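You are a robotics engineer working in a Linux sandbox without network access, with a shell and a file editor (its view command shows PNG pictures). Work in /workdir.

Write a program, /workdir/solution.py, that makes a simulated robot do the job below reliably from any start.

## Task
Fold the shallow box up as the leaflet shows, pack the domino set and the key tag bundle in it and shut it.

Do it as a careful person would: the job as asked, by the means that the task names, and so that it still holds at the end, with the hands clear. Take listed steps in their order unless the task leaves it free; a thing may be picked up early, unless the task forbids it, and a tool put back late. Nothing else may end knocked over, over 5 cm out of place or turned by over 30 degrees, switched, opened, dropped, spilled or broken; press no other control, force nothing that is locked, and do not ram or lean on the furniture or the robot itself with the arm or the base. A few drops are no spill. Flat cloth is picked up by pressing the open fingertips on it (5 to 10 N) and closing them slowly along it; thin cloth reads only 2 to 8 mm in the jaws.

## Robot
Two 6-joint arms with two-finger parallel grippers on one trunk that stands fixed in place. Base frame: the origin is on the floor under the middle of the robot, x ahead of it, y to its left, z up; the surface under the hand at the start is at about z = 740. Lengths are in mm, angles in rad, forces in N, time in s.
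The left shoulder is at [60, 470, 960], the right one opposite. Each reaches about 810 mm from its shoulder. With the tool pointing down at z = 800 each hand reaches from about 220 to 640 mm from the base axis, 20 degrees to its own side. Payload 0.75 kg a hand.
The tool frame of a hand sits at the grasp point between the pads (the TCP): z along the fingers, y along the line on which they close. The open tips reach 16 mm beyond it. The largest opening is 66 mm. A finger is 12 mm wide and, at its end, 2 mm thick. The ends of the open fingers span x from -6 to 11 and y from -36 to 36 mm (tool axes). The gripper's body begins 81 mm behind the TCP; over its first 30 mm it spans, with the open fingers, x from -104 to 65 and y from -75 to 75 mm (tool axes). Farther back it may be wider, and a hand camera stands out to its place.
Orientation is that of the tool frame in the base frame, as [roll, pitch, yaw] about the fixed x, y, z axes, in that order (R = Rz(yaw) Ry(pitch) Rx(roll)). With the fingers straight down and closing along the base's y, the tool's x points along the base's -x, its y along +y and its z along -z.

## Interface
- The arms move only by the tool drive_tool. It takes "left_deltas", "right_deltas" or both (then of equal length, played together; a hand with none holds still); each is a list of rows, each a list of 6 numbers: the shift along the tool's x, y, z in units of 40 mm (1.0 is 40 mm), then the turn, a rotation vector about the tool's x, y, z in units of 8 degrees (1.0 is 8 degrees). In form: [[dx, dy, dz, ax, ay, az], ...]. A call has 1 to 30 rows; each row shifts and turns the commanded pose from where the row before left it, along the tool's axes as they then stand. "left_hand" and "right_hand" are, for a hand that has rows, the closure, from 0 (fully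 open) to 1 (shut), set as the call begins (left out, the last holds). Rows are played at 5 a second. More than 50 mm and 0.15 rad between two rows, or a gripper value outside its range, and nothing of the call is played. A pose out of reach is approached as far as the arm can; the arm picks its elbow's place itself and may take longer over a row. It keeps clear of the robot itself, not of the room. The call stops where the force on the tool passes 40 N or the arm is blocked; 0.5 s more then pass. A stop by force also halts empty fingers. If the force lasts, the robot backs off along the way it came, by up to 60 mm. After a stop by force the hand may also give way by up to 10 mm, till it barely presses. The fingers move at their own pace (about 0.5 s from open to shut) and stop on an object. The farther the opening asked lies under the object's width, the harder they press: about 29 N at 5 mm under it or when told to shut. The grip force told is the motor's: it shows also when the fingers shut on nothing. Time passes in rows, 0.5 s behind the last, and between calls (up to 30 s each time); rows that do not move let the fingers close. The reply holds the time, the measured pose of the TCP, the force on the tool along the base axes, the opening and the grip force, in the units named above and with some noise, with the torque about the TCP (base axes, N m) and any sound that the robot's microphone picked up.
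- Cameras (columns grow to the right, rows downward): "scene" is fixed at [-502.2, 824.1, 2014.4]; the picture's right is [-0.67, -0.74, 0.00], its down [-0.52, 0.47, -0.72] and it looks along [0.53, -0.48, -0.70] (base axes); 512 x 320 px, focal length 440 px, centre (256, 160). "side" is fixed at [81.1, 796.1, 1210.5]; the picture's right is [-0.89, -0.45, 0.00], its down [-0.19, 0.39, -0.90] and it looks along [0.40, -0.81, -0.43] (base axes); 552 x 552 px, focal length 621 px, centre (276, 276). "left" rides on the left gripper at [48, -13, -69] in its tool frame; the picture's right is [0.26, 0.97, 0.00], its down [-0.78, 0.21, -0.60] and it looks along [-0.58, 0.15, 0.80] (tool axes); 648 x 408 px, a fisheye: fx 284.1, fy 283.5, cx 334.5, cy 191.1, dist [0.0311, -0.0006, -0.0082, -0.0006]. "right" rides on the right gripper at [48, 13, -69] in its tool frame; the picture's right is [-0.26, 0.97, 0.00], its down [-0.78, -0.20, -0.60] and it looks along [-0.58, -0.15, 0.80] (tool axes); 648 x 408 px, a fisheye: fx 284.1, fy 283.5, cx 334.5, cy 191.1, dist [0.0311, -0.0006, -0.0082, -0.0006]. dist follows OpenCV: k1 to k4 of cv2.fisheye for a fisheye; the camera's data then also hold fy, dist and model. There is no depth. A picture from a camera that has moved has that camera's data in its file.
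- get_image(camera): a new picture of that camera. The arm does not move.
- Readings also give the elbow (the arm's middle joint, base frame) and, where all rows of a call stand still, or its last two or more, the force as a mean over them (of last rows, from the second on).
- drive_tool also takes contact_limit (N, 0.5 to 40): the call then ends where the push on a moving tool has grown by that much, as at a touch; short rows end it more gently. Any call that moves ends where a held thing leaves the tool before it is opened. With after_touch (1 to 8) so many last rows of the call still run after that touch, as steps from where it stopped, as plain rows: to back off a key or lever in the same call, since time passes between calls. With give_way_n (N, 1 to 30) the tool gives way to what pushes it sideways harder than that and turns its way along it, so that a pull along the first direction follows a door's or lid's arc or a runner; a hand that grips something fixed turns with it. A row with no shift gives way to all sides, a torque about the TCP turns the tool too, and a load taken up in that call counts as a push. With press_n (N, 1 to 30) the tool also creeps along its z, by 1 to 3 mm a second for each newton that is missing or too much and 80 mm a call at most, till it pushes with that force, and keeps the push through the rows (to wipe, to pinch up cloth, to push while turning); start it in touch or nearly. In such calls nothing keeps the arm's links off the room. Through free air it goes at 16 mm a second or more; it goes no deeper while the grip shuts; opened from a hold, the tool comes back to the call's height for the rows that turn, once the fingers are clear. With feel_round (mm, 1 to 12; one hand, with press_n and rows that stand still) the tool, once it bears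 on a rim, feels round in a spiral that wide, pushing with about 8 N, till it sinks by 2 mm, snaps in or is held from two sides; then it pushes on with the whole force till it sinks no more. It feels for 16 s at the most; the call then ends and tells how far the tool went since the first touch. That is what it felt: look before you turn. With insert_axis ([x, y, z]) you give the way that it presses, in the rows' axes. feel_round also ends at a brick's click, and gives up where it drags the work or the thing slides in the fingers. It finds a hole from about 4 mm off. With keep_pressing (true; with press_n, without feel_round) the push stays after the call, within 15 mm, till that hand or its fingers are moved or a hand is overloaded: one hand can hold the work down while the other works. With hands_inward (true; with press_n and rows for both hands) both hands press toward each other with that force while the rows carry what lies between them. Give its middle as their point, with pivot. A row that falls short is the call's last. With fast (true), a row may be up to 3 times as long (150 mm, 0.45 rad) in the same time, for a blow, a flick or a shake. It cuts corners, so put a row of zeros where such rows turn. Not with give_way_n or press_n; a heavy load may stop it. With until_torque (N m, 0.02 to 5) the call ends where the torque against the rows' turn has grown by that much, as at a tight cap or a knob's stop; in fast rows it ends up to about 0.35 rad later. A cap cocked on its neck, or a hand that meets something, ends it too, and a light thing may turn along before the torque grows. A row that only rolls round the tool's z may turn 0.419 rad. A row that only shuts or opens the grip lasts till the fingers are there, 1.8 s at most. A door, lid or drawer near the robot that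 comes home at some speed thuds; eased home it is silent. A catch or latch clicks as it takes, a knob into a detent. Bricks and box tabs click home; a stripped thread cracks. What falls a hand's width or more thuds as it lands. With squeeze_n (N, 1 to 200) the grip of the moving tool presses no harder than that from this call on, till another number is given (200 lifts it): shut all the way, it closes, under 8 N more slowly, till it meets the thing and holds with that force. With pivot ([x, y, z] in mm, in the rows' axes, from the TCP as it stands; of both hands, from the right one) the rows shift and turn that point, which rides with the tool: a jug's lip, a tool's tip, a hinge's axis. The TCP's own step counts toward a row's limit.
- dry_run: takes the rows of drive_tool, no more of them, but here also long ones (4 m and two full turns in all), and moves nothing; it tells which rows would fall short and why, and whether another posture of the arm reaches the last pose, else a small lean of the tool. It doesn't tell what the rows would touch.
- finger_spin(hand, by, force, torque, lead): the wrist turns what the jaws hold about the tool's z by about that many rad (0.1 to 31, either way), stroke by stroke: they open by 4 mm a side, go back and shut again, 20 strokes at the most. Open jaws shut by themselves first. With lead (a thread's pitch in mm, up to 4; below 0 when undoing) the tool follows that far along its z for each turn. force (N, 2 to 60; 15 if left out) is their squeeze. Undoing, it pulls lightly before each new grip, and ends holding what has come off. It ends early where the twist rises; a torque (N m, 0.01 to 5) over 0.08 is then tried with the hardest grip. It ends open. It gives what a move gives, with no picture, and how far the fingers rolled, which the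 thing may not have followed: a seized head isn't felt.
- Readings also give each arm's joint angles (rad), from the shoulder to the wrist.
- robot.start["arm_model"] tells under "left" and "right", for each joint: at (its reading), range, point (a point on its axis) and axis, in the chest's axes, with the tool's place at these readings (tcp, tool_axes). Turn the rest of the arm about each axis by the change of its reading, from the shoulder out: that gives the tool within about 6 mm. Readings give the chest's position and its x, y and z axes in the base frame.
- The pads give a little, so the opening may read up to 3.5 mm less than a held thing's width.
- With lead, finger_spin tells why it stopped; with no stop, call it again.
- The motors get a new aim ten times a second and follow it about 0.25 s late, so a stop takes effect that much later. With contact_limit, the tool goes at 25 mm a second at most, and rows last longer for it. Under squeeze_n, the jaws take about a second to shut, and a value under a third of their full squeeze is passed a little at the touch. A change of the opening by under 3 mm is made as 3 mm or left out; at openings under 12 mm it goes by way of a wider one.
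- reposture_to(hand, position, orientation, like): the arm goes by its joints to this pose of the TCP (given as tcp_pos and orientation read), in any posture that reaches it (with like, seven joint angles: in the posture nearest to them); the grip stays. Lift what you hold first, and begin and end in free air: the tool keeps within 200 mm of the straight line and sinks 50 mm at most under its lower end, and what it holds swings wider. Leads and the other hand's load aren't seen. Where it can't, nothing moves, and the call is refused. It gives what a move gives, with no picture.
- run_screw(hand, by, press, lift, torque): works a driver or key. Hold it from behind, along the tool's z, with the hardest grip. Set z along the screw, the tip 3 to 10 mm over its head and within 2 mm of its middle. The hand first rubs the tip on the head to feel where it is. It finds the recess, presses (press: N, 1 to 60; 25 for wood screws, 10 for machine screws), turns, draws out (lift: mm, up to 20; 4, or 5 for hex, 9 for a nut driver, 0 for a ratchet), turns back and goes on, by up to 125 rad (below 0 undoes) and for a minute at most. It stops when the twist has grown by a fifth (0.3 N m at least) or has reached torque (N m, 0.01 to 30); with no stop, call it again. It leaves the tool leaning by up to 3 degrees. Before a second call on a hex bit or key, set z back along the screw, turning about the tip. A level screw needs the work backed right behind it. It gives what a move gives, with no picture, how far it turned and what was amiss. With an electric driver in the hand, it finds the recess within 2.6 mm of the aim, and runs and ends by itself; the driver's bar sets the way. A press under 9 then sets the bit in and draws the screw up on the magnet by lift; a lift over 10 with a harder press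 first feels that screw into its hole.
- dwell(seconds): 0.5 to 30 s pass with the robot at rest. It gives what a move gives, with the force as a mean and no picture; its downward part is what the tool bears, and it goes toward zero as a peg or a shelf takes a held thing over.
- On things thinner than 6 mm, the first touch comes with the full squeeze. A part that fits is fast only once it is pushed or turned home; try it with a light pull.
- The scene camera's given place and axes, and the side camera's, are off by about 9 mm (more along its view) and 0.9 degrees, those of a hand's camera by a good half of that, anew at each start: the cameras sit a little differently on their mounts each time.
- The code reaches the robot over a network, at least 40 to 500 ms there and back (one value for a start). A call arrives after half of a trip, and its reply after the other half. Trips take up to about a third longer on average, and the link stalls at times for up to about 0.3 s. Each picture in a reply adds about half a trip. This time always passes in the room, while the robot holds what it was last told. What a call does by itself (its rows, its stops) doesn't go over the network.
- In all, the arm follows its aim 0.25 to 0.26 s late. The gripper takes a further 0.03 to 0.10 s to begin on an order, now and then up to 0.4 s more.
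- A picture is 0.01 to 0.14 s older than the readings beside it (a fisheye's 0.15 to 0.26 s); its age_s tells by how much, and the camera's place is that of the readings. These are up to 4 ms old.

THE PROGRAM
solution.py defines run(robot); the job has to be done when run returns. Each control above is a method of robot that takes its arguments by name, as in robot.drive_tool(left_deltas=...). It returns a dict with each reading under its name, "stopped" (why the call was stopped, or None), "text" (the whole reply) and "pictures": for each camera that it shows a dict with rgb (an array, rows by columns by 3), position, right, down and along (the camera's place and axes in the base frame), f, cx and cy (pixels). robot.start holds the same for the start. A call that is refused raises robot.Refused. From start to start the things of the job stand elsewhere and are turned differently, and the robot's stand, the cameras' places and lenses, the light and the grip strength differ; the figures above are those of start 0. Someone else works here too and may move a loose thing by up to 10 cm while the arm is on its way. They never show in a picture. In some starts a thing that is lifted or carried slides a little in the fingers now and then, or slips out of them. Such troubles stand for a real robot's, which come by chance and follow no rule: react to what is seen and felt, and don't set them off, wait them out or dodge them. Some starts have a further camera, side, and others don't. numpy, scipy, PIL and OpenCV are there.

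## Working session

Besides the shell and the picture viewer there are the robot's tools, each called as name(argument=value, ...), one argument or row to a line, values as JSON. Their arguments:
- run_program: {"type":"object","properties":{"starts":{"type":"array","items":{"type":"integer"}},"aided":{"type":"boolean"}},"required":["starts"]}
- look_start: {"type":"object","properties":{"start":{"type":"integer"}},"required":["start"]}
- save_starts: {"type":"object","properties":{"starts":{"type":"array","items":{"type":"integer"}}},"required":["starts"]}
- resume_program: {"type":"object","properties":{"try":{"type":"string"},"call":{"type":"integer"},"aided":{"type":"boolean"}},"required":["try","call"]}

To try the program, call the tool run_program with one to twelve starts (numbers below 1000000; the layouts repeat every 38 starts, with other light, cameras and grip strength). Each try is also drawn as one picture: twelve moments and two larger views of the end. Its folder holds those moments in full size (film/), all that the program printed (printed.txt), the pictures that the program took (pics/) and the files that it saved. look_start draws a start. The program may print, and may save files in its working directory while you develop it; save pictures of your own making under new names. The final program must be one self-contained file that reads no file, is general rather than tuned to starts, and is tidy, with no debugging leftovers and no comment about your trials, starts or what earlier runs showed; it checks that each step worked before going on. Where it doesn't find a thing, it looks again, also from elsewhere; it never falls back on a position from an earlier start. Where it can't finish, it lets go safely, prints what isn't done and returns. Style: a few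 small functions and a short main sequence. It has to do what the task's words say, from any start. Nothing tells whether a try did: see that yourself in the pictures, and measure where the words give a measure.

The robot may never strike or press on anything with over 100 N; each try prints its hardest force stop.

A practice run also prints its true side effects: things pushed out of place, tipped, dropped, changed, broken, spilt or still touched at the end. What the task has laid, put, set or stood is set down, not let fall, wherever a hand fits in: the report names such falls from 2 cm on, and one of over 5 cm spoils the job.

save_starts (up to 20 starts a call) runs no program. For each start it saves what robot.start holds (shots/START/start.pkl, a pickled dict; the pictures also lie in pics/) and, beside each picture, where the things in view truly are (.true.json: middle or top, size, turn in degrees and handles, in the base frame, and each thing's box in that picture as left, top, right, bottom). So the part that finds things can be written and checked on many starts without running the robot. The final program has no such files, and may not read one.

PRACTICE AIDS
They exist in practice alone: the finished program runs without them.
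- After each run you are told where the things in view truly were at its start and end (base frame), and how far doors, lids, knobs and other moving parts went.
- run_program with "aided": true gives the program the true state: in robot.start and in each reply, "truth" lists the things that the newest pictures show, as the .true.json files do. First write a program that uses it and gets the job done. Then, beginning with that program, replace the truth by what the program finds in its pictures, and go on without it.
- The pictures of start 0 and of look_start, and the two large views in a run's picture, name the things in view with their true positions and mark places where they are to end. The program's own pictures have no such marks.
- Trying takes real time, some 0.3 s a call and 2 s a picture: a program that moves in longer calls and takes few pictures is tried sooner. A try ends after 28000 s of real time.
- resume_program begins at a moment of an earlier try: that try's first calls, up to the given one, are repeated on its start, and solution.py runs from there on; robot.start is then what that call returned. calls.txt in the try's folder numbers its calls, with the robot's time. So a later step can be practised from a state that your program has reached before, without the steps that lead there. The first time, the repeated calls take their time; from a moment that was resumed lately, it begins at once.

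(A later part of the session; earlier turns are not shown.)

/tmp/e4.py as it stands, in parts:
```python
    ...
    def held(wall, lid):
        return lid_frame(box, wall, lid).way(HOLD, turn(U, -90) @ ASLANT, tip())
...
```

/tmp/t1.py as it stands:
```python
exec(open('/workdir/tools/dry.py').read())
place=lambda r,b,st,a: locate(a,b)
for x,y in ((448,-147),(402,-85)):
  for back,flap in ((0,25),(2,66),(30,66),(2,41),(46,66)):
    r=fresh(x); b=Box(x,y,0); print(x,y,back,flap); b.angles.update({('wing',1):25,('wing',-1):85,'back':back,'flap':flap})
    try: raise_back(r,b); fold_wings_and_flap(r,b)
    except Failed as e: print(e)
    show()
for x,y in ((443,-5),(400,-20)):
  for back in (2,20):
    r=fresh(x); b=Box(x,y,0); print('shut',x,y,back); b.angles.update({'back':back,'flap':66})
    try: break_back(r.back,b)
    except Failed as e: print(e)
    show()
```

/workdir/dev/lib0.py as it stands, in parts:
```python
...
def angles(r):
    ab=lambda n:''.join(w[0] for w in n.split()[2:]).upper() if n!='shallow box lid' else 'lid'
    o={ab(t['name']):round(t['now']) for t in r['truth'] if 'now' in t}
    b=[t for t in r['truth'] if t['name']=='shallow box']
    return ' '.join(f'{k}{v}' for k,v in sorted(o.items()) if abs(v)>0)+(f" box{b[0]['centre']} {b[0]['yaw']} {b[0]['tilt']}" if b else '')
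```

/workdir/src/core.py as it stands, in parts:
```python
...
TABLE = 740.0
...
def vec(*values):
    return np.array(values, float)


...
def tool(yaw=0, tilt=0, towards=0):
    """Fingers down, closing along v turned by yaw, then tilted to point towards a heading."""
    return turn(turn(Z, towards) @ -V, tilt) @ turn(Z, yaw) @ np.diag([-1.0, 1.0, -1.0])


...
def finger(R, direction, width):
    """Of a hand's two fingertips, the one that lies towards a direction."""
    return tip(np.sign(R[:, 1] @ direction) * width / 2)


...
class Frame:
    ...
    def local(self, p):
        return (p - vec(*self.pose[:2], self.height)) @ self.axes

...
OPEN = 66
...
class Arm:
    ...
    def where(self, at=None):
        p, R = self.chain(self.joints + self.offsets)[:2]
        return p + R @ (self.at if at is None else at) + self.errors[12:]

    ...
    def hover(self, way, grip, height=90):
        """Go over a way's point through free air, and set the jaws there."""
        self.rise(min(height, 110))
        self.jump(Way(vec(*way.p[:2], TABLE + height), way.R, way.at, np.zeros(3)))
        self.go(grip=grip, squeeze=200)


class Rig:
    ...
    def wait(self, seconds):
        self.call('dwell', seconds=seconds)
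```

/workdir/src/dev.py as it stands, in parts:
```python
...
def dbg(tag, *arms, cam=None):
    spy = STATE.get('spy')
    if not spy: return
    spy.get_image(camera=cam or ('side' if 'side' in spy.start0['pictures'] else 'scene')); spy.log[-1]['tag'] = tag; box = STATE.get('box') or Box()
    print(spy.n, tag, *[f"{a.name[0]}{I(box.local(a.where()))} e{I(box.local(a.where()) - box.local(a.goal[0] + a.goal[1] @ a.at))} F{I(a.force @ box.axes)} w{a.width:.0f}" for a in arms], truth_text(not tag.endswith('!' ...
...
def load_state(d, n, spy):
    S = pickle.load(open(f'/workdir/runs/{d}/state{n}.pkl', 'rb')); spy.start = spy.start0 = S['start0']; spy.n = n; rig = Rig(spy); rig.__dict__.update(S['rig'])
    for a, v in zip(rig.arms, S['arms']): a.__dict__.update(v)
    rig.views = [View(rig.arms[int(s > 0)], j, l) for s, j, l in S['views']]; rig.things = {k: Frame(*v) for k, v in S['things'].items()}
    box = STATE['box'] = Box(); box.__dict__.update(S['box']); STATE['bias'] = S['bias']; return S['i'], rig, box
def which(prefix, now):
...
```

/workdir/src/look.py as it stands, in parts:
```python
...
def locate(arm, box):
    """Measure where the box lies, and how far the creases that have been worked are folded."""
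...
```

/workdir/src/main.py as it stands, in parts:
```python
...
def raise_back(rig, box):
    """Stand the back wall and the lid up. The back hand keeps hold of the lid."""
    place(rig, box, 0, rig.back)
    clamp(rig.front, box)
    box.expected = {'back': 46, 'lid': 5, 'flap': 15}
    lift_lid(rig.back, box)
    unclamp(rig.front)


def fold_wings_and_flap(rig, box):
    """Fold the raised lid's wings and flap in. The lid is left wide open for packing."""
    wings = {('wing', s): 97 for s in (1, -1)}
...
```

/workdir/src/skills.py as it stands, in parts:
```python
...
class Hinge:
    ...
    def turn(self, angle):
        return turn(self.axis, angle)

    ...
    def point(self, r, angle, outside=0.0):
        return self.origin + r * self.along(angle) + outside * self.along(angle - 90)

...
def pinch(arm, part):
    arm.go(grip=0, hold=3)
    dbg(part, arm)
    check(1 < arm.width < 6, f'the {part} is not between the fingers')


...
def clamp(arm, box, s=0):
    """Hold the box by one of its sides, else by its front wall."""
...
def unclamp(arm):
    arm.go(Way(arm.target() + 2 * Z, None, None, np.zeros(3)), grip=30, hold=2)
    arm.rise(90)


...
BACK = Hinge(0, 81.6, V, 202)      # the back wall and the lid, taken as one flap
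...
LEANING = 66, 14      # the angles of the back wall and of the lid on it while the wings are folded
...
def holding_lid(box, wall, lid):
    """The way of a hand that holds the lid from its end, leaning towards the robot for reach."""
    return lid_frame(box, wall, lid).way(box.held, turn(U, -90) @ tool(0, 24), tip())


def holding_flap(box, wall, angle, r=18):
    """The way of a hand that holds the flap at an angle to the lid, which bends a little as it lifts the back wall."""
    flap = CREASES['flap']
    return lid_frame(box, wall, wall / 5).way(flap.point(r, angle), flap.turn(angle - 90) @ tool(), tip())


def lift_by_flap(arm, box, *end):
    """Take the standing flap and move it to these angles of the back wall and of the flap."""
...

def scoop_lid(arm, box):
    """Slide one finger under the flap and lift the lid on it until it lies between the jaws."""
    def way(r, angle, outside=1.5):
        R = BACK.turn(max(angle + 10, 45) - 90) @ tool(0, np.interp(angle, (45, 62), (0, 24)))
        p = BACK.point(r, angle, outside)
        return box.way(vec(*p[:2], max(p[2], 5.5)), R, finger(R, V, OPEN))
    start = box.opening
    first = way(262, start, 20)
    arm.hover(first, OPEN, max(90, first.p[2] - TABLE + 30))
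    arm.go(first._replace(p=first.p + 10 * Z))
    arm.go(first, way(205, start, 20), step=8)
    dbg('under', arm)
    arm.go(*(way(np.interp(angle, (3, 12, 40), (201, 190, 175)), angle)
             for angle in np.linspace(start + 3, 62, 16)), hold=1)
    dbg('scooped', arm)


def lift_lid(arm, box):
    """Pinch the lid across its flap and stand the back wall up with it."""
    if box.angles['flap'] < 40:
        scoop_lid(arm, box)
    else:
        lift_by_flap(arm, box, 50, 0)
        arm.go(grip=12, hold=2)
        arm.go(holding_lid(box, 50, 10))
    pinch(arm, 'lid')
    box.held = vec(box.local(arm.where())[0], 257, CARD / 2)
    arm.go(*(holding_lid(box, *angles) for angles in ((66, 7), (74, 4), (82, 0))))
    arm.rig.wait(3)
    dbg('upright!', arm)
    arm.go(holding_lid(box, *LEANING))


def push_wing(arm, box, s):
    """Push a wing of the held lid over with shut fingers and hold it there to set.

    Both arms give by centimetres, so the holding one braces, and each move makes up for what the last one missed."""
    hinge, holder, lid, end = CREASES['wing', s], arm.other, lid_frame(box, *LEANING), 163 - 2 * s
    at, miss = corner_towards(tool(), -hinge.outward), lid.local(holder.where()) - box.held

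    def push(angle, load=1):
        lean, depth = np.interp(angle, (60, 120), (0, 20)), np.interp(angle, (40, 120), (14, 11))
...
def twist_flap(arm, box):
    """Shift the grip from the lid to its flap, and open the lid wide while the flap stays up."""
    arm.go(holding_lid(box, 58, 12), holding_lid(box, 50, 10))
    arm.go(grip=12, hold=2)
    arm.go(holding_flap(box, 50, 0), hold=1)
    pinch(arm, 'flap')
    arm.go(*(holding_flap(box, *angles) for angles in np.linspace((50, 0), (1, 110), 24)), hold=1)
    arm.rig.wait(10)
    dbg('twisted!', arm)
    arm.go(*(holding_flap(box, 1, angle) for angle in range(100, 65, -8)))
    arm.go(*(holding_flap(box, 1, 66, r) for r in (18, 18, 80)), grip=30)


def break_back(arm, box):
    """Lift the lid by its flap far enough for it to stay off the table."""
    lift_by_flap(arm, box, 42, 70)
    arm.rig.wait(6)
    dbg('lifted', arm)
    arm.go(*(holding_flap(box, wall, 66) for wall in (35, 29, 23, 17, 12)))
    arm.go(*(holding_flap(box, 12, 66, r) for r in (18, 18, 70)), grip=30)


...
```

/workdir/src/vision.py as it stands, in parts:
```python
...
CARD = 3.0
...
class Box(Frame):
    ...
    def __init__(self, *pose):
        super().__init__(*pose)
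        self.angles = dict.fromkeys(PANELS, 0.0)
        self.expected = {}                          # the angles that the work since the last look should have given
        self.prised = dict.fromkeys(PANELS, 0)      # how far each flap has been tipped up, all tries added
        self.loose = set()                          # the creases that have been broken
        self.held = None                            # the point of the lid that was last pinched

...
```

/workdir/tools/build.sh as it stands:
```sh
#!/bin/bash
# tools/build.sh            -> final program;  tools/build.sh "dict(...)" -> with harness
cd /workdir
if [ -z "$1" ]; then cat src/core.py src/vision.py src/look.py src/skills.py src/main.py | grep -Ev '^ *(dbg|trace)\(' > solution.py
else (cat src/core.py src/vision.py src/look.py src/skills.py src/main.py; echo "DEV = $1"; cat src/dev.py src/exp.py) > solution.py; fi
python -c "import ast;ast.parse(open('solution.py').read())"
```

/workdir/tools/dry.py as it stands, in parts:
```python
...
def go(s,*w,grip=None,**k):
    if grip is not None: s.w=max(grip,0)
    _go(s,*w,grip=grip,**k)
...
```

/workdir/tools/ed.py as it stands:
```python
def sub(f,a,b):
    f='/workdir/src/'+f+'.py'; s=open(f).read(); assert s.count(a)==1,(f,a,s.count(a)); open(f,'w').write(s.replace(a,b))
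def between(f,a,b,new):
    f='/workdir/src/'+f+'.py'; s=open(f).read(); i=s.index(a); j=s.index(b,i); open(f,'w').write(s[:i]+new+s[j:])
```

```bash
cd /workdir; cat > /tmp/e.py <<'E'
exec(open('tools/ed.py').read())
sub('vision',"self.held = None                            # the point of the lid that was last pinched","self.held = vec(0, 257, CARD / 2)           # the point at which the lid is pinched")
sub('skills',"    box.held = vec(box.local(arm.where())[0], 257, CARD / 2)\n","    box.held[0] = box.local(arm.where())[0]\n")
sub('dev',"box.__dict__.update(S['box']);","box.__dict__.update({k: v for k, v in S['box'].items() if v is not None});")
E
python /tmp/e.py; python /tmp/t1.py; tools/build.sh "dict(resume=('108_start2041',771), exp=1)"; sed -n 1,110p src/vision.py
```

```text
448 -147 0 25
   push hands 33.0 fin-fin
448 -147 2 66
   push hands 33.0 fin-fin
448 -147 30 66
   push hands 33.0 fin-fin
448 -147 2 41
   push hands 33.0 fin-fin
448 -147 46 66
the left hand cannot reach [448.  39. 991.]
402 -85 0 25
   push hands 33.0 fin-fin
   twist_flap l wrist 0.29 
402 -85 2 66
   lift_lid l wrist 0.29 
   push hands 33.0 fin-fin
   twist_flap l wrist 0.29 
402 -85 30 66
   lift_lid l wrist 0.29 
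   push hands 33.0 fin-fin
   twist_flap l wrist 0.29 
402 -85 2 41
   lift_lid l wrist 0.29 
   push hands 33.0 fin-fin
   twist_flap l wrist 0.29 
402 -85 46 66
the left hand cannot reach [402. 101. 991.]
shut 443 -5 2
shut 443 -5 20
shut 400 -20 2
shut 400 -20 20
# ---------------------------------------------------------------- the box

CARD = 3.0
THINGS = {'domino set': vec(110, 45, 26), 'key tag bundle': vec(100, 40, 25)}
Panel = namedtuple('Panel', 'parent crease outward corners')


def blank():
    """The panels of the flat blank, parents first. Paired ones carry the sign of their u."""
    def whole(*half):
        return [*half, *((-u, v) for u, v in reversed(half))]
    panels = {
        'base': Panel(None, (0, 0), V, whole((76.5, -81.6), (76.5, 81.6))),
        'front': Panel('base', (0, -81.6), -V, whole((77.7, -131.5), (77.7, -81.6))),
        'top': Panel('front', (0, -131.5), -V, whole((73.7, -138.4), (73.7, -131.5))),
        'inner': Panel('top', (0, -138.4), -V, whole((25, -185.5), (28, -188.7), (55, -188.7), (58, -185.5),
                                                     (70.5, -185.5), (73.5, -138.4))),
        'back': Panel('base', (0, 81.6), V, whole((75.5, 81.6), (75.5, 131.8))),
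        'lid': Panel('back', (0, 131.8), V, whole((72, 131.8), (72, 284.6))),
        'flap': Panel('lid', (0, 284.6), V, whole((67.5, 284.6), (54, 325)))}
    for s in (1, -1):
        def half(*corners):
            return [(s * u, v) for u, v in corners][::s]
        panels['side', s] = Panel('base', (76.5 * s, 0), s * U, half(
            (76.5, -78.2), (126.3, -78.2), (126.3, 78.2), (76.5, 78.2)))
        panels['front ear', s] = Panel(('side', s), (0, -78.2), -V, half(
            (79, -137.3), (114, -137.3), (124.5, -117), (124.5, -78.2), (79, -78.2)))
        panels['back ear', s] = Panel(('side', s), (0, 78.2), V, half(
            (79, 78.2), (124.5, 78.2), (124.5, 116), (115, 135.6), (79, 135.6)))
        panels['wing', s] = Panel('lid', (72 * s, 0), s * U, half(
            (72, 138.5), (80, 141), (88, 146), (94, 152), (104, 167), (113.3, 183), (113.3, 261), (72, 277)))
    return panels


def rim(corners):
    """Points along an outline on the card's two faces, and the outward direction at each."""
    points, normals = [], []
    for a, b in zip(np.array(corners, float), np.roll(corners, -1, 0)):
        length = np.linalg.norm(b - a)
        for d in np.arange(2.5, length - 2, 4):
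            points.append([[*a + (b - a) * d / length, z] for z in (0, CARD)])
            normals.append([(b - a)[1] / length, (a - b)[0] / length, 0])
    return np.array(points), np.array(normals)


PANELS = blank()
RIMS = {name: rim(panel.corners) for name, panel in PANELS.items()}


class Box(Frame):
    """Where the box lies and how far each of its creases is folded."""

    def __init__(self, *pose):
        super().__init__(*pose)
        self.angles = dict.fromkeys(PANELS, 0.0)
        self.expected = {}                          # the angles that the work since the last look should have given
        self.prised = dict.fromkeys(PANELS, 0)      # how far each flap has been tipped up, all tries added
        self.loose = set()                          # the creases that have been broken
        self.held = vec(0, 257, CARD / 2)           # the point at which the lid is pinched

    @property
    def opening(self):
        """The angle by which the lid's end stands off the table."""
        return max(0, self.angles['back'] + 0.75 * self.angles['lid'])

    def placements(self):
        placed = {None: (self.axes, self.world(np.zeros(3)))}
        for name, panel in PANELS.items():
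            (R, t), crease = placed[panel.parent], vec(*panel.crease, CARD / 2)
            fold = R @ turn((panel.outward[1], -panel.outward[0], 0), self.angles[name])
            placed[name] = fold, t + (R - fold) @ crease
        return [(name, *placed[name]) for name in PANELS]

    def edges(self):
        """Points on the panels' edges, with the directions outward and along the edge."""
        parts = [(RIMS[name][0] @ R.T + t, RIMS[name][1] @ R.T, np.cross(Z, RIMS[name][1]) @ R.T)
                 for name, R, t in self.placements()]
        return [np.concatenate(part) for part in zip(*parts)]

    def silhouette(self, eye, grid):
        """The part of the table that the box hides from an eye."""
        mask = np.zeros(grid.shape, np.uint8)
        for name, R, t in self.placements():
            corners = np.array([(u, v, z) for u, v in PANELS[name].corners for z in (0, CARD)]) @ R.T + t
            cv2.fillConvexPoly(mask, cv2.convexHull(np.int32(grid.pixels(corners, eye) * 16)), 1, shift=4)
        return mask


# ---------------------------------------------------------------- seeing

class Grid:
    """A map of the table: rows along x, columns along y."""

    def __init__(self, centre, half, cell):
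        self.corner, self.cell = np.subtract(centre[:2], half), cell
        self.shape = tuple(int(2 * h / cell) + 1 for h in half)

    def points(self, height=0):
        xy = np.moveaxis(np.indices(self.shape), 0, -1) * self.cell + self.corner
        return np.dstack([xy, np.full(self.shape, TABLE + height)])

    def pixels(self, points, eye):
        """Column and row of the places that lie behind the points, seen from the eye."""
        scale = (eye[2] - TABLE) / np.maximum(eye[2] - points[..., 2:], 10)
        return ((eye[:2] + (points[..., :2] - eye[:2]) * scale - self.corner) / self.cell)[..., ::-1]


ROOM = Grid((500, 0), (340, 700), 4)
```

resume_program(
  try="108_start2041",
  call=771,
  aided=true,
)

```text
start 2041: the program ran to its end; ended at 1348 s after 269 calls; force stops 0; side effects: flat box flap is still touched; picture: runs/112_start2041/film.png
truly, at the start (base frame, mm): shallow box middle [467.0, -60.0, 741.0], turned 20.0 degrees; domino set middle [580.0, -374.0, 753.0], turned 11.0 degrees; shallow box inside top [467.0, -59.0, 743.0], turned 20.0 degrees; key tag bundle middle [419.0, 309.0, 752.0], turned 116.0 degrees; shallow box left front ear middle [409.0, -196.0, 741.0], turned to -0.0 degrees (shut 90.0, open 0.0); shallow box left lid wing middle [308.0, 106.0, 741.0], turned to 0.0 degrees (shut 90.0, open 0.0); shallow box lid middle [395.0, 135.0, 741.0], turned to 0.0 degrees (shut 90.0, open 0.0); shallow box left side middle [372.0, -96.0, 741.0], turned to -0.0 degrees (shut 90.0, open 0.0); shallow box lid flap middle [361.0, 226.0, 741.0], turned to 0.0 degrees (shut 90.0, open 0.0); shallow box left back ear middle [335.0, 4.0, 741.0], turned to 0.0 degrees (shut 90.0, open 0.0); shallow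 box back wall middle [430.0, 40.0, 741.0], turned to -0.0 degrees (shut 90.0, open 0.0); shallow box front wall middle [504.0, -161.0, 741.0], turned to -0.0 degrees (shut 90.0, open 0.0); shallow box wall top middle [514.0, -187.0, 741.0], turned to -0.0 degrees (shut 90.0, open 0.0); shallow box inner wall middle [524.0, -213.0, 741.0], turned to 0.0 degrees (shut 90.0, open 0.0); shallow box right lid wing middle [479.0, 170.0, 741.0], turned to 0.0 degrees (shut 90.0, open 0.0); shallow box right back ear middle [525.0, 74.0, 741.0], turned to 0.0 degrees (shut 90.0, open 0.0)
truly, at the end (base frame, mm): shallow box middle [409.0, -124.0, 742.0], turned 0.0 degrees; domino set middle [580.0, -374.0, 753.0], turned 11.0 degrees; shallow box inside top [409.0, -122.0, 744.0], turned 0.0 degrees; key tag bundle middle [447.0, 427.0, 752.0], turned 180.0 degrees; shallow box lid flap middle [407.0, 42.0, 936.0], turned to 3.7 degrees (shut 90.0, open 0.0); shallow box inner wall middle [409.0, -199.0, 768.0], turned to 91.7 degrees (shut 90.0, open 0.0); shallow box wall top middle [409.0, -203.0, 792.0], turned to 87.5 degrees (shut 90.0, open 0.0); shallow box front wall middle [409.0, -206.0, 767.0], turned to 89.4 degrees (shut 90.0, open 0.0); shallow box left front ear middle [362.0, -203.0, 767.0], turned to 89.6 degrees (shut 90.0, open 0.0); shallow box left side middle [332.0, -125.0, 767.0], turned to 90.0 degrees (shut 90.0, open 0.0); shallow box right side middle [485.0, -124.0, 768.0], turned to 90.7 degrees (shut 90.0, open 0.0); shallow box lid middle [408.0, 20.0, 841.0], turned to 46.5 degrees (shut 90.0, open 0.0); shallow box right lid wing middle [476.0, 2.0, 850.0], turned to 100.5 degrees (shut 90.0, open 0.0); shallow box left lid wing middle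 [337.0, 1.0, 848.0], turned to 95.1 degrees (shut 90.0, open 0.0); shallow box left back ear middle [359.0, -52.0, 767.0], turned to 102.5 degrees (shut 90.0, open 0.0); shallow box right back ear middle [457.0, -52.0, 767.0], turned to 102.4 degrees (shut 90.0, open 0.0)
truly, parts that move: shallow box left front ear turns from 90 (shut) to 0 (open) degrees: -0 at the start, -0 to 89.6 on the way, 89.6 at the end; shallow box left lid wing turns from 90 (shut) to 0 (open) degrees: 0 at the start, 0 to 159.3 on the way, 95.1 at the end; shallow box lid turns from 90 (shut) to 0 (open) degrees: 0 at the start, -1.8 to 71.8 on the way, 46.5 at the end; shallow box left side turns from 90 (shut) to 0 (open) degrees: -0 at the start, -0 to 90 on the way, 90 at the end; shallow box lid flap turns from 90 (shut) to 0 (open) degrees: 0 at the start, -14.6 to 109.1 on the way, 3.7 at the end; shallow box left back ear turns from 90 (shut) to 0 (open) degrees: 0 at the start, 0 to 102.8 on the way, 102.5 at the end; shallow box back wall turns from 90 (shut) to 0 (open) degrees: -0 at the start, -0.1 to 75.5 on the way, 29.3 at the end; shallow box front wall turns from 90 (shut) to 0 (open) degrees: -0 at the start, -0 to 90.5 on the way, 89.4 at the end
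FAILED 1039 the wall is not between the fingers
1040 failed r[-2,-78,24] e[-2,0,-2] F[-1,-1,0] w0 l[7,124,178] e[0,0,7] F[0,0,0] w2  
real 791
```

```bash
cd /workdir; grep -v "^[0-9]* w[0-9]* felt" runs/112_start2041/out.txt | cut -c1-200; sed -n '/^9[6-9][0-9] /,$p' runs/112_start2041/out.txt | grep felt | cut -c1-150
```

```text
776 at [401.1 -84.7 1] | d[0 0.3 0.3] FW89 IW90 LBE103 LF26 LLW32 LS90 RBE103 RLW27 RS91 WT89
781 clamp r[1,-78,27] e[1,0,1] F[1,1,7] w8  
787 under l[1,288,6] e[1,1,0] F[-3,1,1] w66  LF32 lid2
789 scooped l[0,168,155] e[0,3,-1] F[-1,4,-1] w66  BW51 LF27 lid12
791 lid l[1,169,154] e[1,4,-1] F[-1,3,1] w2  BW66 LF8 lid7
794 upright! l[1,107,175] e[0,1,0] F[-2,4,-1] w2 d[0 -0.7 0.3] BW76 WT91
846 held  
857 off  RLW101
859 done! l[2,126,177] e[1,2,7] F[0,-1,0] w2 d[-3 -3.7 -0.7] 
899 held  LLW159
910 off  LLW95
912 done! l[2,125,178] e[1,1,8] F[0,1,-1] w2 d[-2 -3.7 -0.7] 
917 clamp r[0,-78,26] e[0,0,0] F[0,0,5] w9  WT89
923 flap l[-1,202,187] e[-1,2,0] F[-2,2,0] w2  BW54 LF3 lid3
926 twisted! l[1,280,23] e[1,2,0] F[-1,2,1] w2 d[-2 -1.7 0.3] BW2 LF109 lid-1
935 at [401.9 -83.4 1] back=3 lid=-1 flap=64 w+=101 w-=98 | d[-0.1 -0.5 0.3] LF64
AGAIN
949 clamp r[1,-77,25] e[1,1,-1] F[0,0,8] w8  BW4 IW92
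955 flap l[1,292,28] e[1,0,1] F[-2,1,1] w2  
960 lid l[7,181,150] e[7,4,2] F[2,2,4] w2  BW2 LF-11 lid69
963 upright! l[7,106,180] e[0,0,4] F[-3,3,1] w2 d[-0.5 0.9 0.2] BW28 LF-15
1021 held  LLW154
1032 off  LLW95
1034 done! l[7,124,179] e[0,0,8] F[1,0,0] w2 d[-4.5 37.9 0.2] 
1039 clamp r[-2,-78,24] e[-2,0,-2] F[-1,-1,0] w0  
FAILED 1039 the wall is not between the fingers
1040 failed r[-2,-78,24] e[-2,0,-2] F[-1,-1,0] w0 l[7,124,178] e[0,0,7] F[0,0,0] w2  
real 791
971 w85 felt 74 e[0,-3,1] m[0,6,-1] h[0,5,0]  BW21 LF-10
974 w90 felt 113 e[16,2,-3] m[-11,4,1] h[-10,3,5]  BW25 LF8 LLW109 lid46
977 w90 felt 102 e[11,4,0] m[-19,1,1] h[-10,3,5]  LLW99
980 w90 felt 88 e[4,0,0] m[-22,2,1] h[-11,3,5]  LLW95
983 w98 felt 92 e[0,-1,-1] m[-22,3,1] h[-11,4,7]  
986 w107 felt 97 e[-3,-1,-2] m[-20,4,2] h[-11,4,7]  LLW101 lid44
989 w115 felt 110 e[-2,-1,-1] m[-19,4,3] h[-11,4,6]  LLW110
992 w123 felt 119 e[-3,-1,0] m[-17,5,3] h[-11,4,7]  LLW117
995 w132 felt 130 e[-2,-2,-1] m[-16,6,3] h[-11,5,7]  LLW125
998 w140 felt 137 e[-3,-1,0] m[-14,7,4] h[-9,5,6]  LLW130
1001 w148 felt 142 e[-7,0,-1] m[-9,6,4] h[-6,6,6]  
1004 w148 felt 143 e[-7,0,-2] m[-4,7,6] h[-5,7,6]  LLW132
1007 w148 felt 144 e[-7,-2,-2] m[1,8,7] h[-4,8,5]  
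1010 w148 felt 148 e[2,0,2] m[-1,8,6] h[-4,8,5]  LLW141
1013 w157 felt 154 e[-3,0,0] m[1,8,5] h[-2,9,4]  BW27 LF6 LLW145
1016 w165 felt 156 e[-7,-1,2] m[5,8,4] h[2,9,2]  lid46
1019 w165 felt 160 e[-2,-1,2] m[7,9,2] h[3,10,0]  LF4 LLW152
1024 w145 felt 146 e[4,-1,2] m[4,10,1] h[1,9,1]  BW29 LLW139
1027 w128 felt 133 e[4,1,0] m[1,9,1] h[1,8,1]  LLW125
1030 w114 felt 115 e[3,1,2] m[-1,8,-1] h[1,8,0]  LLW109
```

```bash
cd /workdir; sed -n 110,282p src/vision.py
```

```text
class View:
    """A hand camera's picture. Its pixels are sorted by their colour relative to the blue table's."""

    def __init__(self, arm, joints, picture):
        self.arm, self.joints, self.lens = arm, joints, picture
        rgb = cv2.GaussianBlur(picture['rgb'].astype(np.float32), (0, 0), 0.8) + 4
        log = np.log(rgb)
        colour = np.dstack([log[..., 0] - log[..., 1], log[..., 1] - log[..., 2], log.max(2)])
        blue = (log[..., 2] - log[..., 0] > 0.2) & (rgb.max(2) > 70)
        check(blue.sum() > 2000, 'the table is not in view')
        red, yellow, light = np.moveaxis(colour - np.median(colour[blue], 0), 2, 0)
        self.table = (red + yellow < 0.3) & (light > -0.9)
        self.card = (red + yellow > 0.74) & (red < 0.8) & (light > -1.0)
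        self.colours = {'domino set': (yellow - 0.6 * red > 0.31) & (abs(red - 0.4) < 0.2) & (light > -0.6),
                        'key tag bundle': (red > 0.9) & (light > -0.8)}
        self.warmth = rgb[..., 0] - rgb[..., 2]

    @classmethod
    def take(cls, arm):
        arm.rig.wait(0.5)
        return cls(arm, arm.joints, arm.rig.robot.get_image(camera=arm.name)['pictures'][arm.name])

    @property
    def camera(self):
        return self.arm.camera(self.joints)

    def sample(self, image, points, camera=None):
        """What an image of this view holds at an array of points in the room."""
        (eye, axes), lens = camera or self.camera, self.lens
        x, y, z = np.moveaxis((points - eye) @ axes, -1, 0)
        r = np.hypot(x, y) + 1e-9
        angle = np.minimum(np.arctan2(r, z), 1.4)
        scale = angle * np.polyval([*lens['dist'][::-1], 1], angle ** 2) / r
        return cv2.remap(np.float32(image), np.float32(lens['f'] * x * scale + lens['cx']),
                         np.float32(lens['fy'] * y * scale + lens['cy']), cv2.INTER_LINEAR)

    def table_outline(self, grid):
        """A map of where the table is: within what shows of it, or where it is known to be."""
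        solid = cv2.erode(np.uint8(self.sample(self.table, grid.points()) > 0.9), np.ones((3, 3)), iterations=2)
        if solid.any():
            cv2.fillConvexPoly(solid, cv2.convexHull(cv2.findNonZero(solid)), 1)
        return solid | self.arm.rig.over_table(grid.points())

    def evidence(self, grid):
        """A map with 1 where card shows within the table's outline, -1 where the table shows, else 0."""
        table, card = (self.sample(image, grid.points()) for image in (self.table, self.card))
        return card * self.table_outline(grid) - table

    def search(self, box, shift, swing, step=4):
        """Put the box where its silhouette agrees best with the picture, within a shift and swing of its place."""
        evidence, found = cv2.copyMakeBorder(self.evidence(ROOM), 85, 85, 85, 85, cv2.BORDER_CONSTANT), []
        near = np.uint8(np.linalg.norm(ROOM.points()[..., :2] - box.pose[:2], axis=2) < shift)
        for box.pose[2] in box.pose[2] + np.arange(-swing, swing + 1, step):
            shape = box.silhouette(self.camera[0], Grid(box.pose, (340, 340), ROOM.cell))
            _, score, _, at = cv2.minMaxLoc(cv2.matchTemplate(evidence, np.float32(shape), cv2.TM_CCORR), near)
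            found.append((score, *ROOM.corner + vec(*at[::-1]) * ROOM.cell, box.pose[2]))
        box.pose = vec(*max(found)[1:])

    def scan(self, box):
        """Set the worked creases to what agrees best with the picture, between their former and expected angles."""
        grid, before, expected = Grid(box.pose, (260, 380), 2), dict(box.angles), box.expected
        evidence, eye = self.evidence(grid), self.camera[0]

        def score(angles):
            box.angles.update(angles)
            return (box.silhouette(eye, grid) * evidence).sum() - 0.6 * sum(abs(angles[n] - expected[n]) for n in angles)
        for names in (expected, *([name] for name in expected)):
            choices = [{n: before[n] + f * (expected[n] - before[n]) for n in names} for f in np.linspace(0, 1, 12)]
            box.angles.update(max(choices, key=score))

    def fit(self, box):
        """Fit the box's place and angles to its outline. Tells whether they agree."""
        names = [name for name in PANELS if name in box.expected or box.angles[name]]

        def residuals(x):
            box.pose = x[:3]
            box.angles.update(zip(names, x[3:]))
            return misses(box.edges()[0][index], planes, camera)
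        x = prior = np.r_[box.pose, [box.angles[name] for name in names]]
        camera, spread = self.camera, np.r_[30, 30, 10, [12 if name in box.expected else 1.5 for name in names]]
        for reach in (14, 8, 4, 3):
            index, planes, share = self.match(box, reach)
            x = robust_fit(residuals, x, spread, reach / 4, prior)
            residuals(x)
        return share > 0.75 and len(planes) > 50

    def find(self, name, size, floor):
        """The place of a thing to be packed, its u along its length, or None; and whether its top has that size.

        Side faces may add to the patch of its colour, but only towards the camera."""
        grid = Grid((500, 0), (280, 680), 2)
        mask = np.uint8(self.sample(self.colours[name], grid.points(floor + size[2])) > 0.5)
        mask = cv2.morphologyEx(mask, cv2.MORPH_CLOSE, np.ones((5, 5))) * self.table_outline(grid)
        mask = cv2.morphologyEx(mask, cv2.MORPH_OPEN, np.ones((7, 7)))
        points = grid.points()[..., :2]
        middle = points.reshape(-1, 2)[cv2.GaussianBlur(np.float32(mask), (0, 0), 15).argmax()]
        points = points[(mask > 0) & (np.linalg.norm(points - middle, axis=2) < 90)]
        if len(points) < 120:
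            return None, False
        centre, sides, yaw = cv2.minAreaRect(np.float32(points))
        place = Frame(*centre, (yaw + 90 * (sides[0] > sides[1])) % 180 - 90, floor)
        eye, excess = place.local(self.camera[0]), np.sort(sides)[::-1] + 2 - size[:2]
        flanks = size[2] / eye[2] * np.maximum(abs(eye[:2]) - size[:2] / 2, 0)
        place.pose[:2] -= place.axes[:2, :2] @ (np.sign(eye[:2]) * np.clip(excess, 0, flanks) / 2)
        return place, np.all((-8 < excess) & (excess < 8 + flanks))

    def match(self, box, reach, camera=None):
        """Find the box's outline against the table, up to reach mm from where it should be.

        Gives the edge points found, the plane of sight that each lies in (camera axes) and the share found."""
        eye, axes = camera or self.camera
        points, outward, along = box.edges()
        normals = unit(np.cross(points[:, 0] - eye, along))
        normals *= np.sign((normals * outward).sum(1, keepdims=True))
        face = ((points[:, 1] - points[:, 0]) * normals).sum(1) > 0
        points, grid = points[np.arange(len(face)), face * 1], Grid(box.pose, (400, 400), 1)
        column, row = np.clip(np.rint(grid.pixels(points + 3 * normals, eye)), 0, 800).astype(int).T
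        index = np.flatnonzero(box.silhouette(eye, grid)[row, column] == 0)
        steps = np.arange(-reach - 3, reach + 3.1, 0.5)
        lines = points[index, None] + normals[index, None] * steps[:, None]
        card, table, warmth = (self.sample(image, lines, (eye, axes)) for image in (self.card, self.table, self.warmth))
        drop = (warmth[:, 4:-8] - warmth[:, 8:-4]) * (card[:, :-12] > 0.5) * (table[:, 12:] > 0.5)
        seen = drop.max(1) > 4
        wrong = (table.min(1) > 0.5) | (card.min(1) > 0.5) & self.arm.rig.over_table(lines[:, -1])
        rays = lines[np.arange(len(index)), drop.argmax(1) + 6] - eye
        planes = unit(np.cross(rays, along[index])) * 200 / np.linalg.norm(rays, axis=1, keepdims=True)
        return (index[seen], face[index][seen] * 1), planes[seen] @ axes, seen.sum() / max((seen | wrong).sum(), 1)


def misses(points, planes, camera):
    """How far points lie off their planes of sight, as if seen from 200 mm."""
    return ((points - camera[0]) @ camera[1] * planes).sum(1)


def robust_fit(residuals, x, spread, scale, prior=None):
    """Gauss-Newton with Cauchy weights; x is drawn towards the prior by its spread."""
    prior = x if prior is None else prior
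    for _ in range(4):
        r = residuals(x)
        J = np.array([residuals(x + d) - r for d in np.eye(len(x)) * 0.01]).T * 100
        weighted = J.T * 0.1 / (1 + (r / scale) ** 2)
        x = x - np.linalg.solve(weighted @ J + np.diag(spread ** -2.0), weighted @ r + (x - prior) / spread ** 2)
    return x


def align(view, box):
    """Match the flat blank in a view whose camera is not calibrated yet."""
    box, x = Box(*box.pose), np.zeros(6)
    view.search(box, 70, 12)
    points, (eye, axes) = box.edges()[0], view.camera

    def camera(x):
        return eye + x[:3], turn(x[3:]) @ axes
    for reach in (20, 12, 8, 5, 3, 3):
        index, planes, share = view.match(box, reach, camera(x))
        x = robust_fit(lambda x: misses(points[index], planes, camera(x)), x, vec(30, 30, 10, 5, 5, 5), reach / 4, 0 * x)
    return (view, index, planes) if share > 0.8 and len(planes) > 80 else None


def calibrate(rig, box, matches):
    """Fit both arms' errors and the blank's place to all matches. Gives each view's typical miss."""
    def residuals(x):
        box.pose, rig.front.errors, rig.back.errors = x[:3], x[3:18], x[18:]
        points = box.edges()[0]
        return [misses(points[index], planes, view.camera) for view, index, planes in matches]
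    x = prior = np.r_[box.pose, np.zeros(30)]
    spread = np.r_[50, 50, 10, ([1, 1, 1, 2, 2, 3] + [4] * 3 + [0.5] * 3 + [1.5] * 3) * 2]
    for scale in (20, 5, 1.5):
        x = robust_fit(lambda x: np.concatenate(residuals(x)), x, spread, scale, prior)
    return np.array([np.median(abs(r)) for r in residuals(x)])
```

```bash
cd /workdir; cat > /tmp/e.py <<'E'
exec(open('tools/ed.py').read())
between('skills','def scoop_lid(arm, box):','def push_wing(','''def release_flap(arm, box, wall, angle):
    arm.go(*(holding_flap(box, wall, angle, r) for r in (18, 18, 80)), grip=30)


def lift_lid(arm, box):
    """Slide one finger under the lid, lift the lid on it, pinch it across its flap and stand the back wall up."""
    def way(r, angle, outside=1.5):
        R = BACK.turn(max(angle + 10, 45) - 90) @ tool(0, np.interp(angle, (45, 62), (0, 24)))
        p = BACK.point(r, angle, outside)
        return box.way(vec(*p[:2], max(p[2], 5.5)), R, finger(R, V, OPEN))
    start = box.opening
    first = way(262, start, 20)
    arm.hover(first, OPEN, max(90, first.p[2] - TABLE + 30))
    arm.go(first._replace(p=first.p + 10 * Z))
    arm.go(first, way(205, start, 20), step=8)
    dbg('under', arm)
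    arm.go(*(way(np.interp(angle, (3, 12, 40), (201, 190, 175)), angle)
             for angle in np.linspace(start + 3, 62, 16)), hold=1)
    dbg('scooped', arm)
    pinch(arm, 'lid')
    box.held[0] = box.local(arm.where())[0]
    arm.go(holding_lid(box, 72, 5), holding_lid(box, 82, 0))
    arm.rig.wait(3)
    dbg('upright!', arm)
    arm.go(holding_lid(box, *LEANING))


''')
sub('skills',"    arm.go(*(holding_flap(box, 1, 66, r) for r in (18, 18, 80)), grip=30)\n","    release_flap(arm, box, 1, 66)\n")
sub('skills',"    arm.go(*(holding_flap(box, 12, 66, r) for r in (18, 18, 70)), grip=30)\n","    release_flap(arm, box, 12, 66)\n")
sub('main',"""    clamp(rig.front, box)
    box.expected = {'back': 46, 'lid': 5, 'flap': 15}
""","""    clamp(rig.front, box)
    if box.angles['flap'] > 40:      # a standing flap would jam between the jaws
        box.expected = {'back': 18, 'lid': 2, 'flap': 5}
        lift_by_flap(rig.back, box, 30, 5)
        release_flap(rig.back, box, 30, 5)
        locate(rig.back, box)
    box.expected = {'back': 46, 'lid': 5, 'flap': 15}
""")
sub('main',"""    clamp(rig.front, box)
    twist_flap(rig.back, box)
    unclamp(rig.front)
    box.angles.update(back=2, lid=0, flap=10)
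    box.expected.update(back=2, lid=0, flap=65)
""","""    clamp(rig.front, box)
    box.expected['flap'] = 65
    twist_flap(rig.back, box)
    unclamp(rig.front)
    box.angles.update(back=2, lid=0)
    box.expected.update(back=2, lid=0)
""")
E
python /tmp/e.py; python /tmp/t1.py; tools/build.sh "dict(resume=('108_start2041',771), exp=1)"
```

```text
448 -147 0 25
   push hands 33.0 fin-fin
448 -147 2 66
   push hands 33.0 fin-fin
448 -147 30 66
   push hands 33.0 fin-fin
448 -147 2 41
   push hands 33.0 fin-fin
448 -147 46 66
the left hand cannot reach [448.  39. 991.]
402 -85 0 25
   push hands 33.0 fin-fin
   twist_flap l wrist 0.29 
402 -85 2 66
   push hands 33.0 fin-fin
   twist_flap l wrist 0.29 
402 -85 30 66
   push hands 33.0 fin-fin
   twist_flap l wrist 0.29 
402 -85 2 41
   push hands 33.0 fin-fin
   twist_flap l wrist 0.29 
402 -85 46 66
the left hand cannot reach [402. 101. 991.]
shut 443 -5 2
shut 443 -5 20
shut 400 -20 2
shut 400 -20 20
```

resume_program(
  try="108_start2041",
  call=771,
  aided=true,
)

```text
start 2041: the program ran to its end; ended at 1655 s after 490 calls; force stops 0; side effects: none; picture: runs/113_start2041/film.png
truly, at the start (base frame, mm): shallow box middle [467.0, -60.0, 741.0], turned 20.0 degrees; domino set middle [580.0, -374.0, 753.0], turned 11.0 degrees; shallow box inside top [467.0, -59.0, 743.0], turned 20.0 degrees; key tag bundle middle [419.0, 309.0, 752.0], turned 116.0 degrees; shallow box left front ear middle [409.0, -196.0, 741.0], turned to -0.0 degrees (shut 90.0, open 0.0); shallow box left lid wing middle [308.0, 106.0, 741.0], turned to 0.0 degrees (shut 90.0, open 0.0); shallow box lid middle [395.0, 135.0, 741.0], turned to 0.0 degrees (shut 90.0, open 0.0); shallow box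 left side middle [372.0, -96.0, 741.0], turned to -0.0 degrees (shut 90.0, open 0.0); shallow box lid flap middle [361.0, 226.0, 741.0], turned to 0.0 degrees (shut 90.0, open 0.0); shallow box left back ear middle [335.0, 4.0, 741.0], turned to 0.0 degrees (shut 90.0, open 0.0); shallow box back wall middle [430.0, 40.0, 741.0], turned to -0.0 degrees (shut 90.0, open 0.0); shallow box front wall middle [504.0, -161.0, 741.0], turned to -0.0 degrees (shut 90.0, open 0.0); shallow box wall top middle [514.0, -187.0, 741.0], turned to -0.0 degrees (shut 90.0, open 0.0); shallow box inner wall middle [524.0, -213.0, 741.0], turned to 0.0 degrees (shut 90.0, open 0.0); shallow box right lid wing middle [479.0, 170.0, 741.0], turned to 0.0 degrees (shut 90.0, open 0.0); shallow box right back ear middle [525.0, 74.0, 741.0], turned to 0.0 degrees (shut 90.0, open 0.0)
truly, at the end (base frame, mm): shallow box middle [407.0, -30.0, 741.0], turned 0.0 degrees; domino set middle [407.0, -52.0, 756.0], turned 0.0 degrees; shallow box inside top [407.0, -28.0, 743.0], turned 0.0 degrees; key tag bundle middle [405.0, 5.0, 755.0], turned -180.0 degrees; shallow box wall top middle [407.0, -109.0, 792.0], turned to 86.3 degrees (shut 90.0, open 0.0); shallow box lid middle [407.0, -23.0, 789.0], turned to 93.9 degrees (shut 90.0, open 0.0); shallow box left lid wing middle [337.0, -25.0, 770.0], turned to 94.9 degrees (shut 90.0, open 0.0); shallow box left side middle [331.0, -30.0, 767.0], turned to 90.0 degrees (shut 90.0, open 0.0); shallow box lid flap middle [407.0, -100.0, 767.0], turned to 85.9 degrees (shut 90.0, open 0.0); shallow box inner wall middle [407.0, -105.0, 767.0], turned to 92.9 degrees (shut 90.0, open 0.0); shallow box front wall middle [407.0, -112.0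, 767.0], turned to 89.4 degrees (shut 90.0, open 0.0); shallow box left back ear middle [359.0, 48.0, 766.0], turned to 91.6 degrees (shut 90.0, open 0.0); shallow box right lid wing middle [476.0, -26.0, 770.0], turned to 99.4 degrees (shut 90.0, open 0.0); shallow box back wall middle [408.0, 52.0, 767.0], turned to 87.8 degrees (shut 90.0, open 0.0); shallow box right side middle [484.0, -31.0, 767.0], turned to 90.7 degrees (shut 90.0, open 0.0); shallow box right back ear middle [456.0, 47.0, 766.0], turned to 92.2 degrees (shut 90.0, open 0.0)
truly, parts that move: shallow box left front ear turns from 90 (shut) to 0 (open) degrees: -0 at the start, -0 to 89.6 on the way, 89.6 at the end; shallow box left lid wing turns from 90 (shut) to 0 (open) degrees: 0 at the start, 0 to 159.1 on the way, 94.9 at the end; shallow box lid turns from 90 (shut) to 0 (open) degrees: 0 at the start, -0.4 to 93.9 on the way, 93.9 at the end; shallow box left side turns from 90 (shut) to 0 (open) degrees: -0 at the start, -0 to 90 on the way, 90 at the end; shallow box lid flap turns from 90 (shut) to 0 (open) degrees: 0 at the start, 0 to 109.3 on the way, 85.9 at the end; shallow box left back ear turns from 90 (shut) to 0 (open) degrees: 0 at the start, 0 to 102.8 on the way, 91.6 at the end; shallow box back wall turns from 90 (shut) to 0 (open) degrees: -0 at the start, -0 to 90.9 on the way, 87.8 at the end; shallow box front wall turns from 90 (shut) to 0 (open) degrees: -0 at the start, -0 to 90.4 on the way, 89.4 at the end
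1251 press 3 r[-1,-44,51] e[-1,-1,-2] F[0,1,1] w58  lid93
1261 at [403.3 -29.2 -0.1] back=86 lid=92 | d[-1.7 -2.3 -0.8] LF86
real 1221
```

```bash
cd /workdir; grep -v "^[0-9]* w[0-9]* felt" runs/113_start2041/out.txt | cut -c1-170 | sed -n '7,$p'; tools/build.sh "dict(tries=8)"; cp -r src src_113
```

```text
855 held  RLW167
869 off  RLW100
871 done! l[2,125,177] e[1,1,6] F[0,-1,1] w2 d[-3 -1.8 0.1] 
914 held  LLW159
928 off  LLW95
930 done! l[2,125,178] e[1,1,7] F[1,1,0] w2 d[-4 -1.8 -0.9] 
935 clamp r[0,-79,25] e[0,-1,-1] F[-1,1,3] w9  IW92
941 flap l[2,201,187] e[2,2,-1] F[-3,2,0] w2  BW52 LF2 lid5
944 twisted! l[2,278,24] e[2,0,2] F[-2,3,1] w2 d[-3 -0.8 -0.9] BW1 LF108 lid1
953 at [402 -83.6 1.3] back=2 lid=0 flap=64 w+=101 w-=98 | d[-0.1 0.4 -0.4] LF63
AGAIN
967 clamp r[0,-78,26] e[0,0,0] F[0,1,6] w8  BW3
973 flap l[-1,291,29] e[-1,-1,1] F[-2,1,1] w2  
979 at [402.6 -83.6 1.1] back=10 lid=-1 flap=34 | d[-0.5 0.3 -0.6] BW8 LF33
984 under l[-1,287,16] e[-1,0,0] F[-2,1,1] w66  
986 scooped l[-1,167,155] e[-1,2,0] F[-1,3,0] w66  BW54 lid9
988 lid l[-1,167,155] e[-1,2,-1] F[-2,4,1] w2  BW66 LF7
991 upright! l[0,110,175] e[0,4,0] F[-3,5,-1] w2 d[-0.5 0.3 0.4] BW73
1046 held  
1057 off  LLW95
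1059 done! l[0,124,178] e[1,0,8] F[0,1,0] w2 d[-3.5 0.3 -0.6] 
1064 clamp r[0,-77,27] e[0,1,1] F[1,0,5] w8  BW67 IW94 lid9
1070 flap l[1,202,187] e[1,2,-1] F[-2,2,0] w2  BW52 LF2 lid6
1073 twisted! l[2,278,24] e[2,0,1] F[-1,2,1] w2 d[-2.5 -1.7 -0.6] BW1 LF109 lid1
1082 at [405.1 -83.6 1.6] back=3 lid=-1 flap=63 w-=98 | d[1.1 -1.7 -0.1] LF64
w15 F[-1,-9,19] e[-1,2] 1109 at [403.4 -21 0] | d[-0.6 -0.1 -0.7] BW6
1115 domino set off [176 -324.8 11.3]  
1125 grasp r[176,-348,13] e[0,1,1] F[0,0,5] w44  
1143 down r[-1,-23,15] e[-1,1,2] F[-1,0,4] w44  
1152 domino set off [-1.4 -0 -0]  
1164 key tag bundle off [39.8 416.1 -0.1]  
1174 grasp l[39,450,11] e[0,0,-1] F[0,0,2] w40  
1192 down l[-2,33,14] e[-2,-1,1] F[0,1,3] w40  
1201 key tag bundle off [-1.1 -0.9 -0.1]  LFE90
1212 clamp r[1,-78,28] e[1,0,2] F[0,0,6] w8  
1218 flap l[-1,289,42] e[-1,0,-1] F[0,0,1] w2  
1221 lifted l[0,205,170] e[0,-2,2] F[-2,3,0] w2  BW43 LF70 lid7
1226 60 l[-2,169,150] e[-2,-1,-1] F[-2,1,1] w0  BW54 LF64 lid9
1233 65 l[-1,19,84] e[-1,-4,4] F[1,0,4] w0 r[0,-86,29] e[0,0,-1] F[0,-2,0] w0  BW91 lid63
1236 cup r[1,-84,97] e[1,1,3] F[0,1,2] w58 l[-1,21,82] e[-1,-3,1] F[0,-1,1] w0  lid66
1240 push -0.9 r[5,-67,76] e[5,-6,1] F[-3,-6,1] w58 l[0,81,33] e[0,-3,1] F[-2,4,1] w0  BW87 LBE99 LF105 RBE100 lid75
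1242 in r[5,-68,55] e[5,-5,-1] F[3,0,0] w58 l[1,81,34] e[1,-3,2] F[-2,3,1] w0  LBE92 LF107 RBE92 lid83
1245 free r[-2,-37,75] e[-2,3,0] F[2,3,0] w58 l[3,84,32] e[3,0,0] F[0,0,0] w0  LF92
1247 press 1 r[-1,-41,54] e[-1,1,1] F[0,0,2] w58  LF88 lid91
1249 press 2 r[-1,-41,53] e[-1,1,0] F[0,1,2] w58  
1251 press 3 r[-1,-44,51] e[-1,-1,-2] F[0,1,1] w58  lid93
1261 at [403.3 -29.2 -0.1] back=86 lid=92 | d[-1.7 -2.3 -0.8] LF86
real 1221
```

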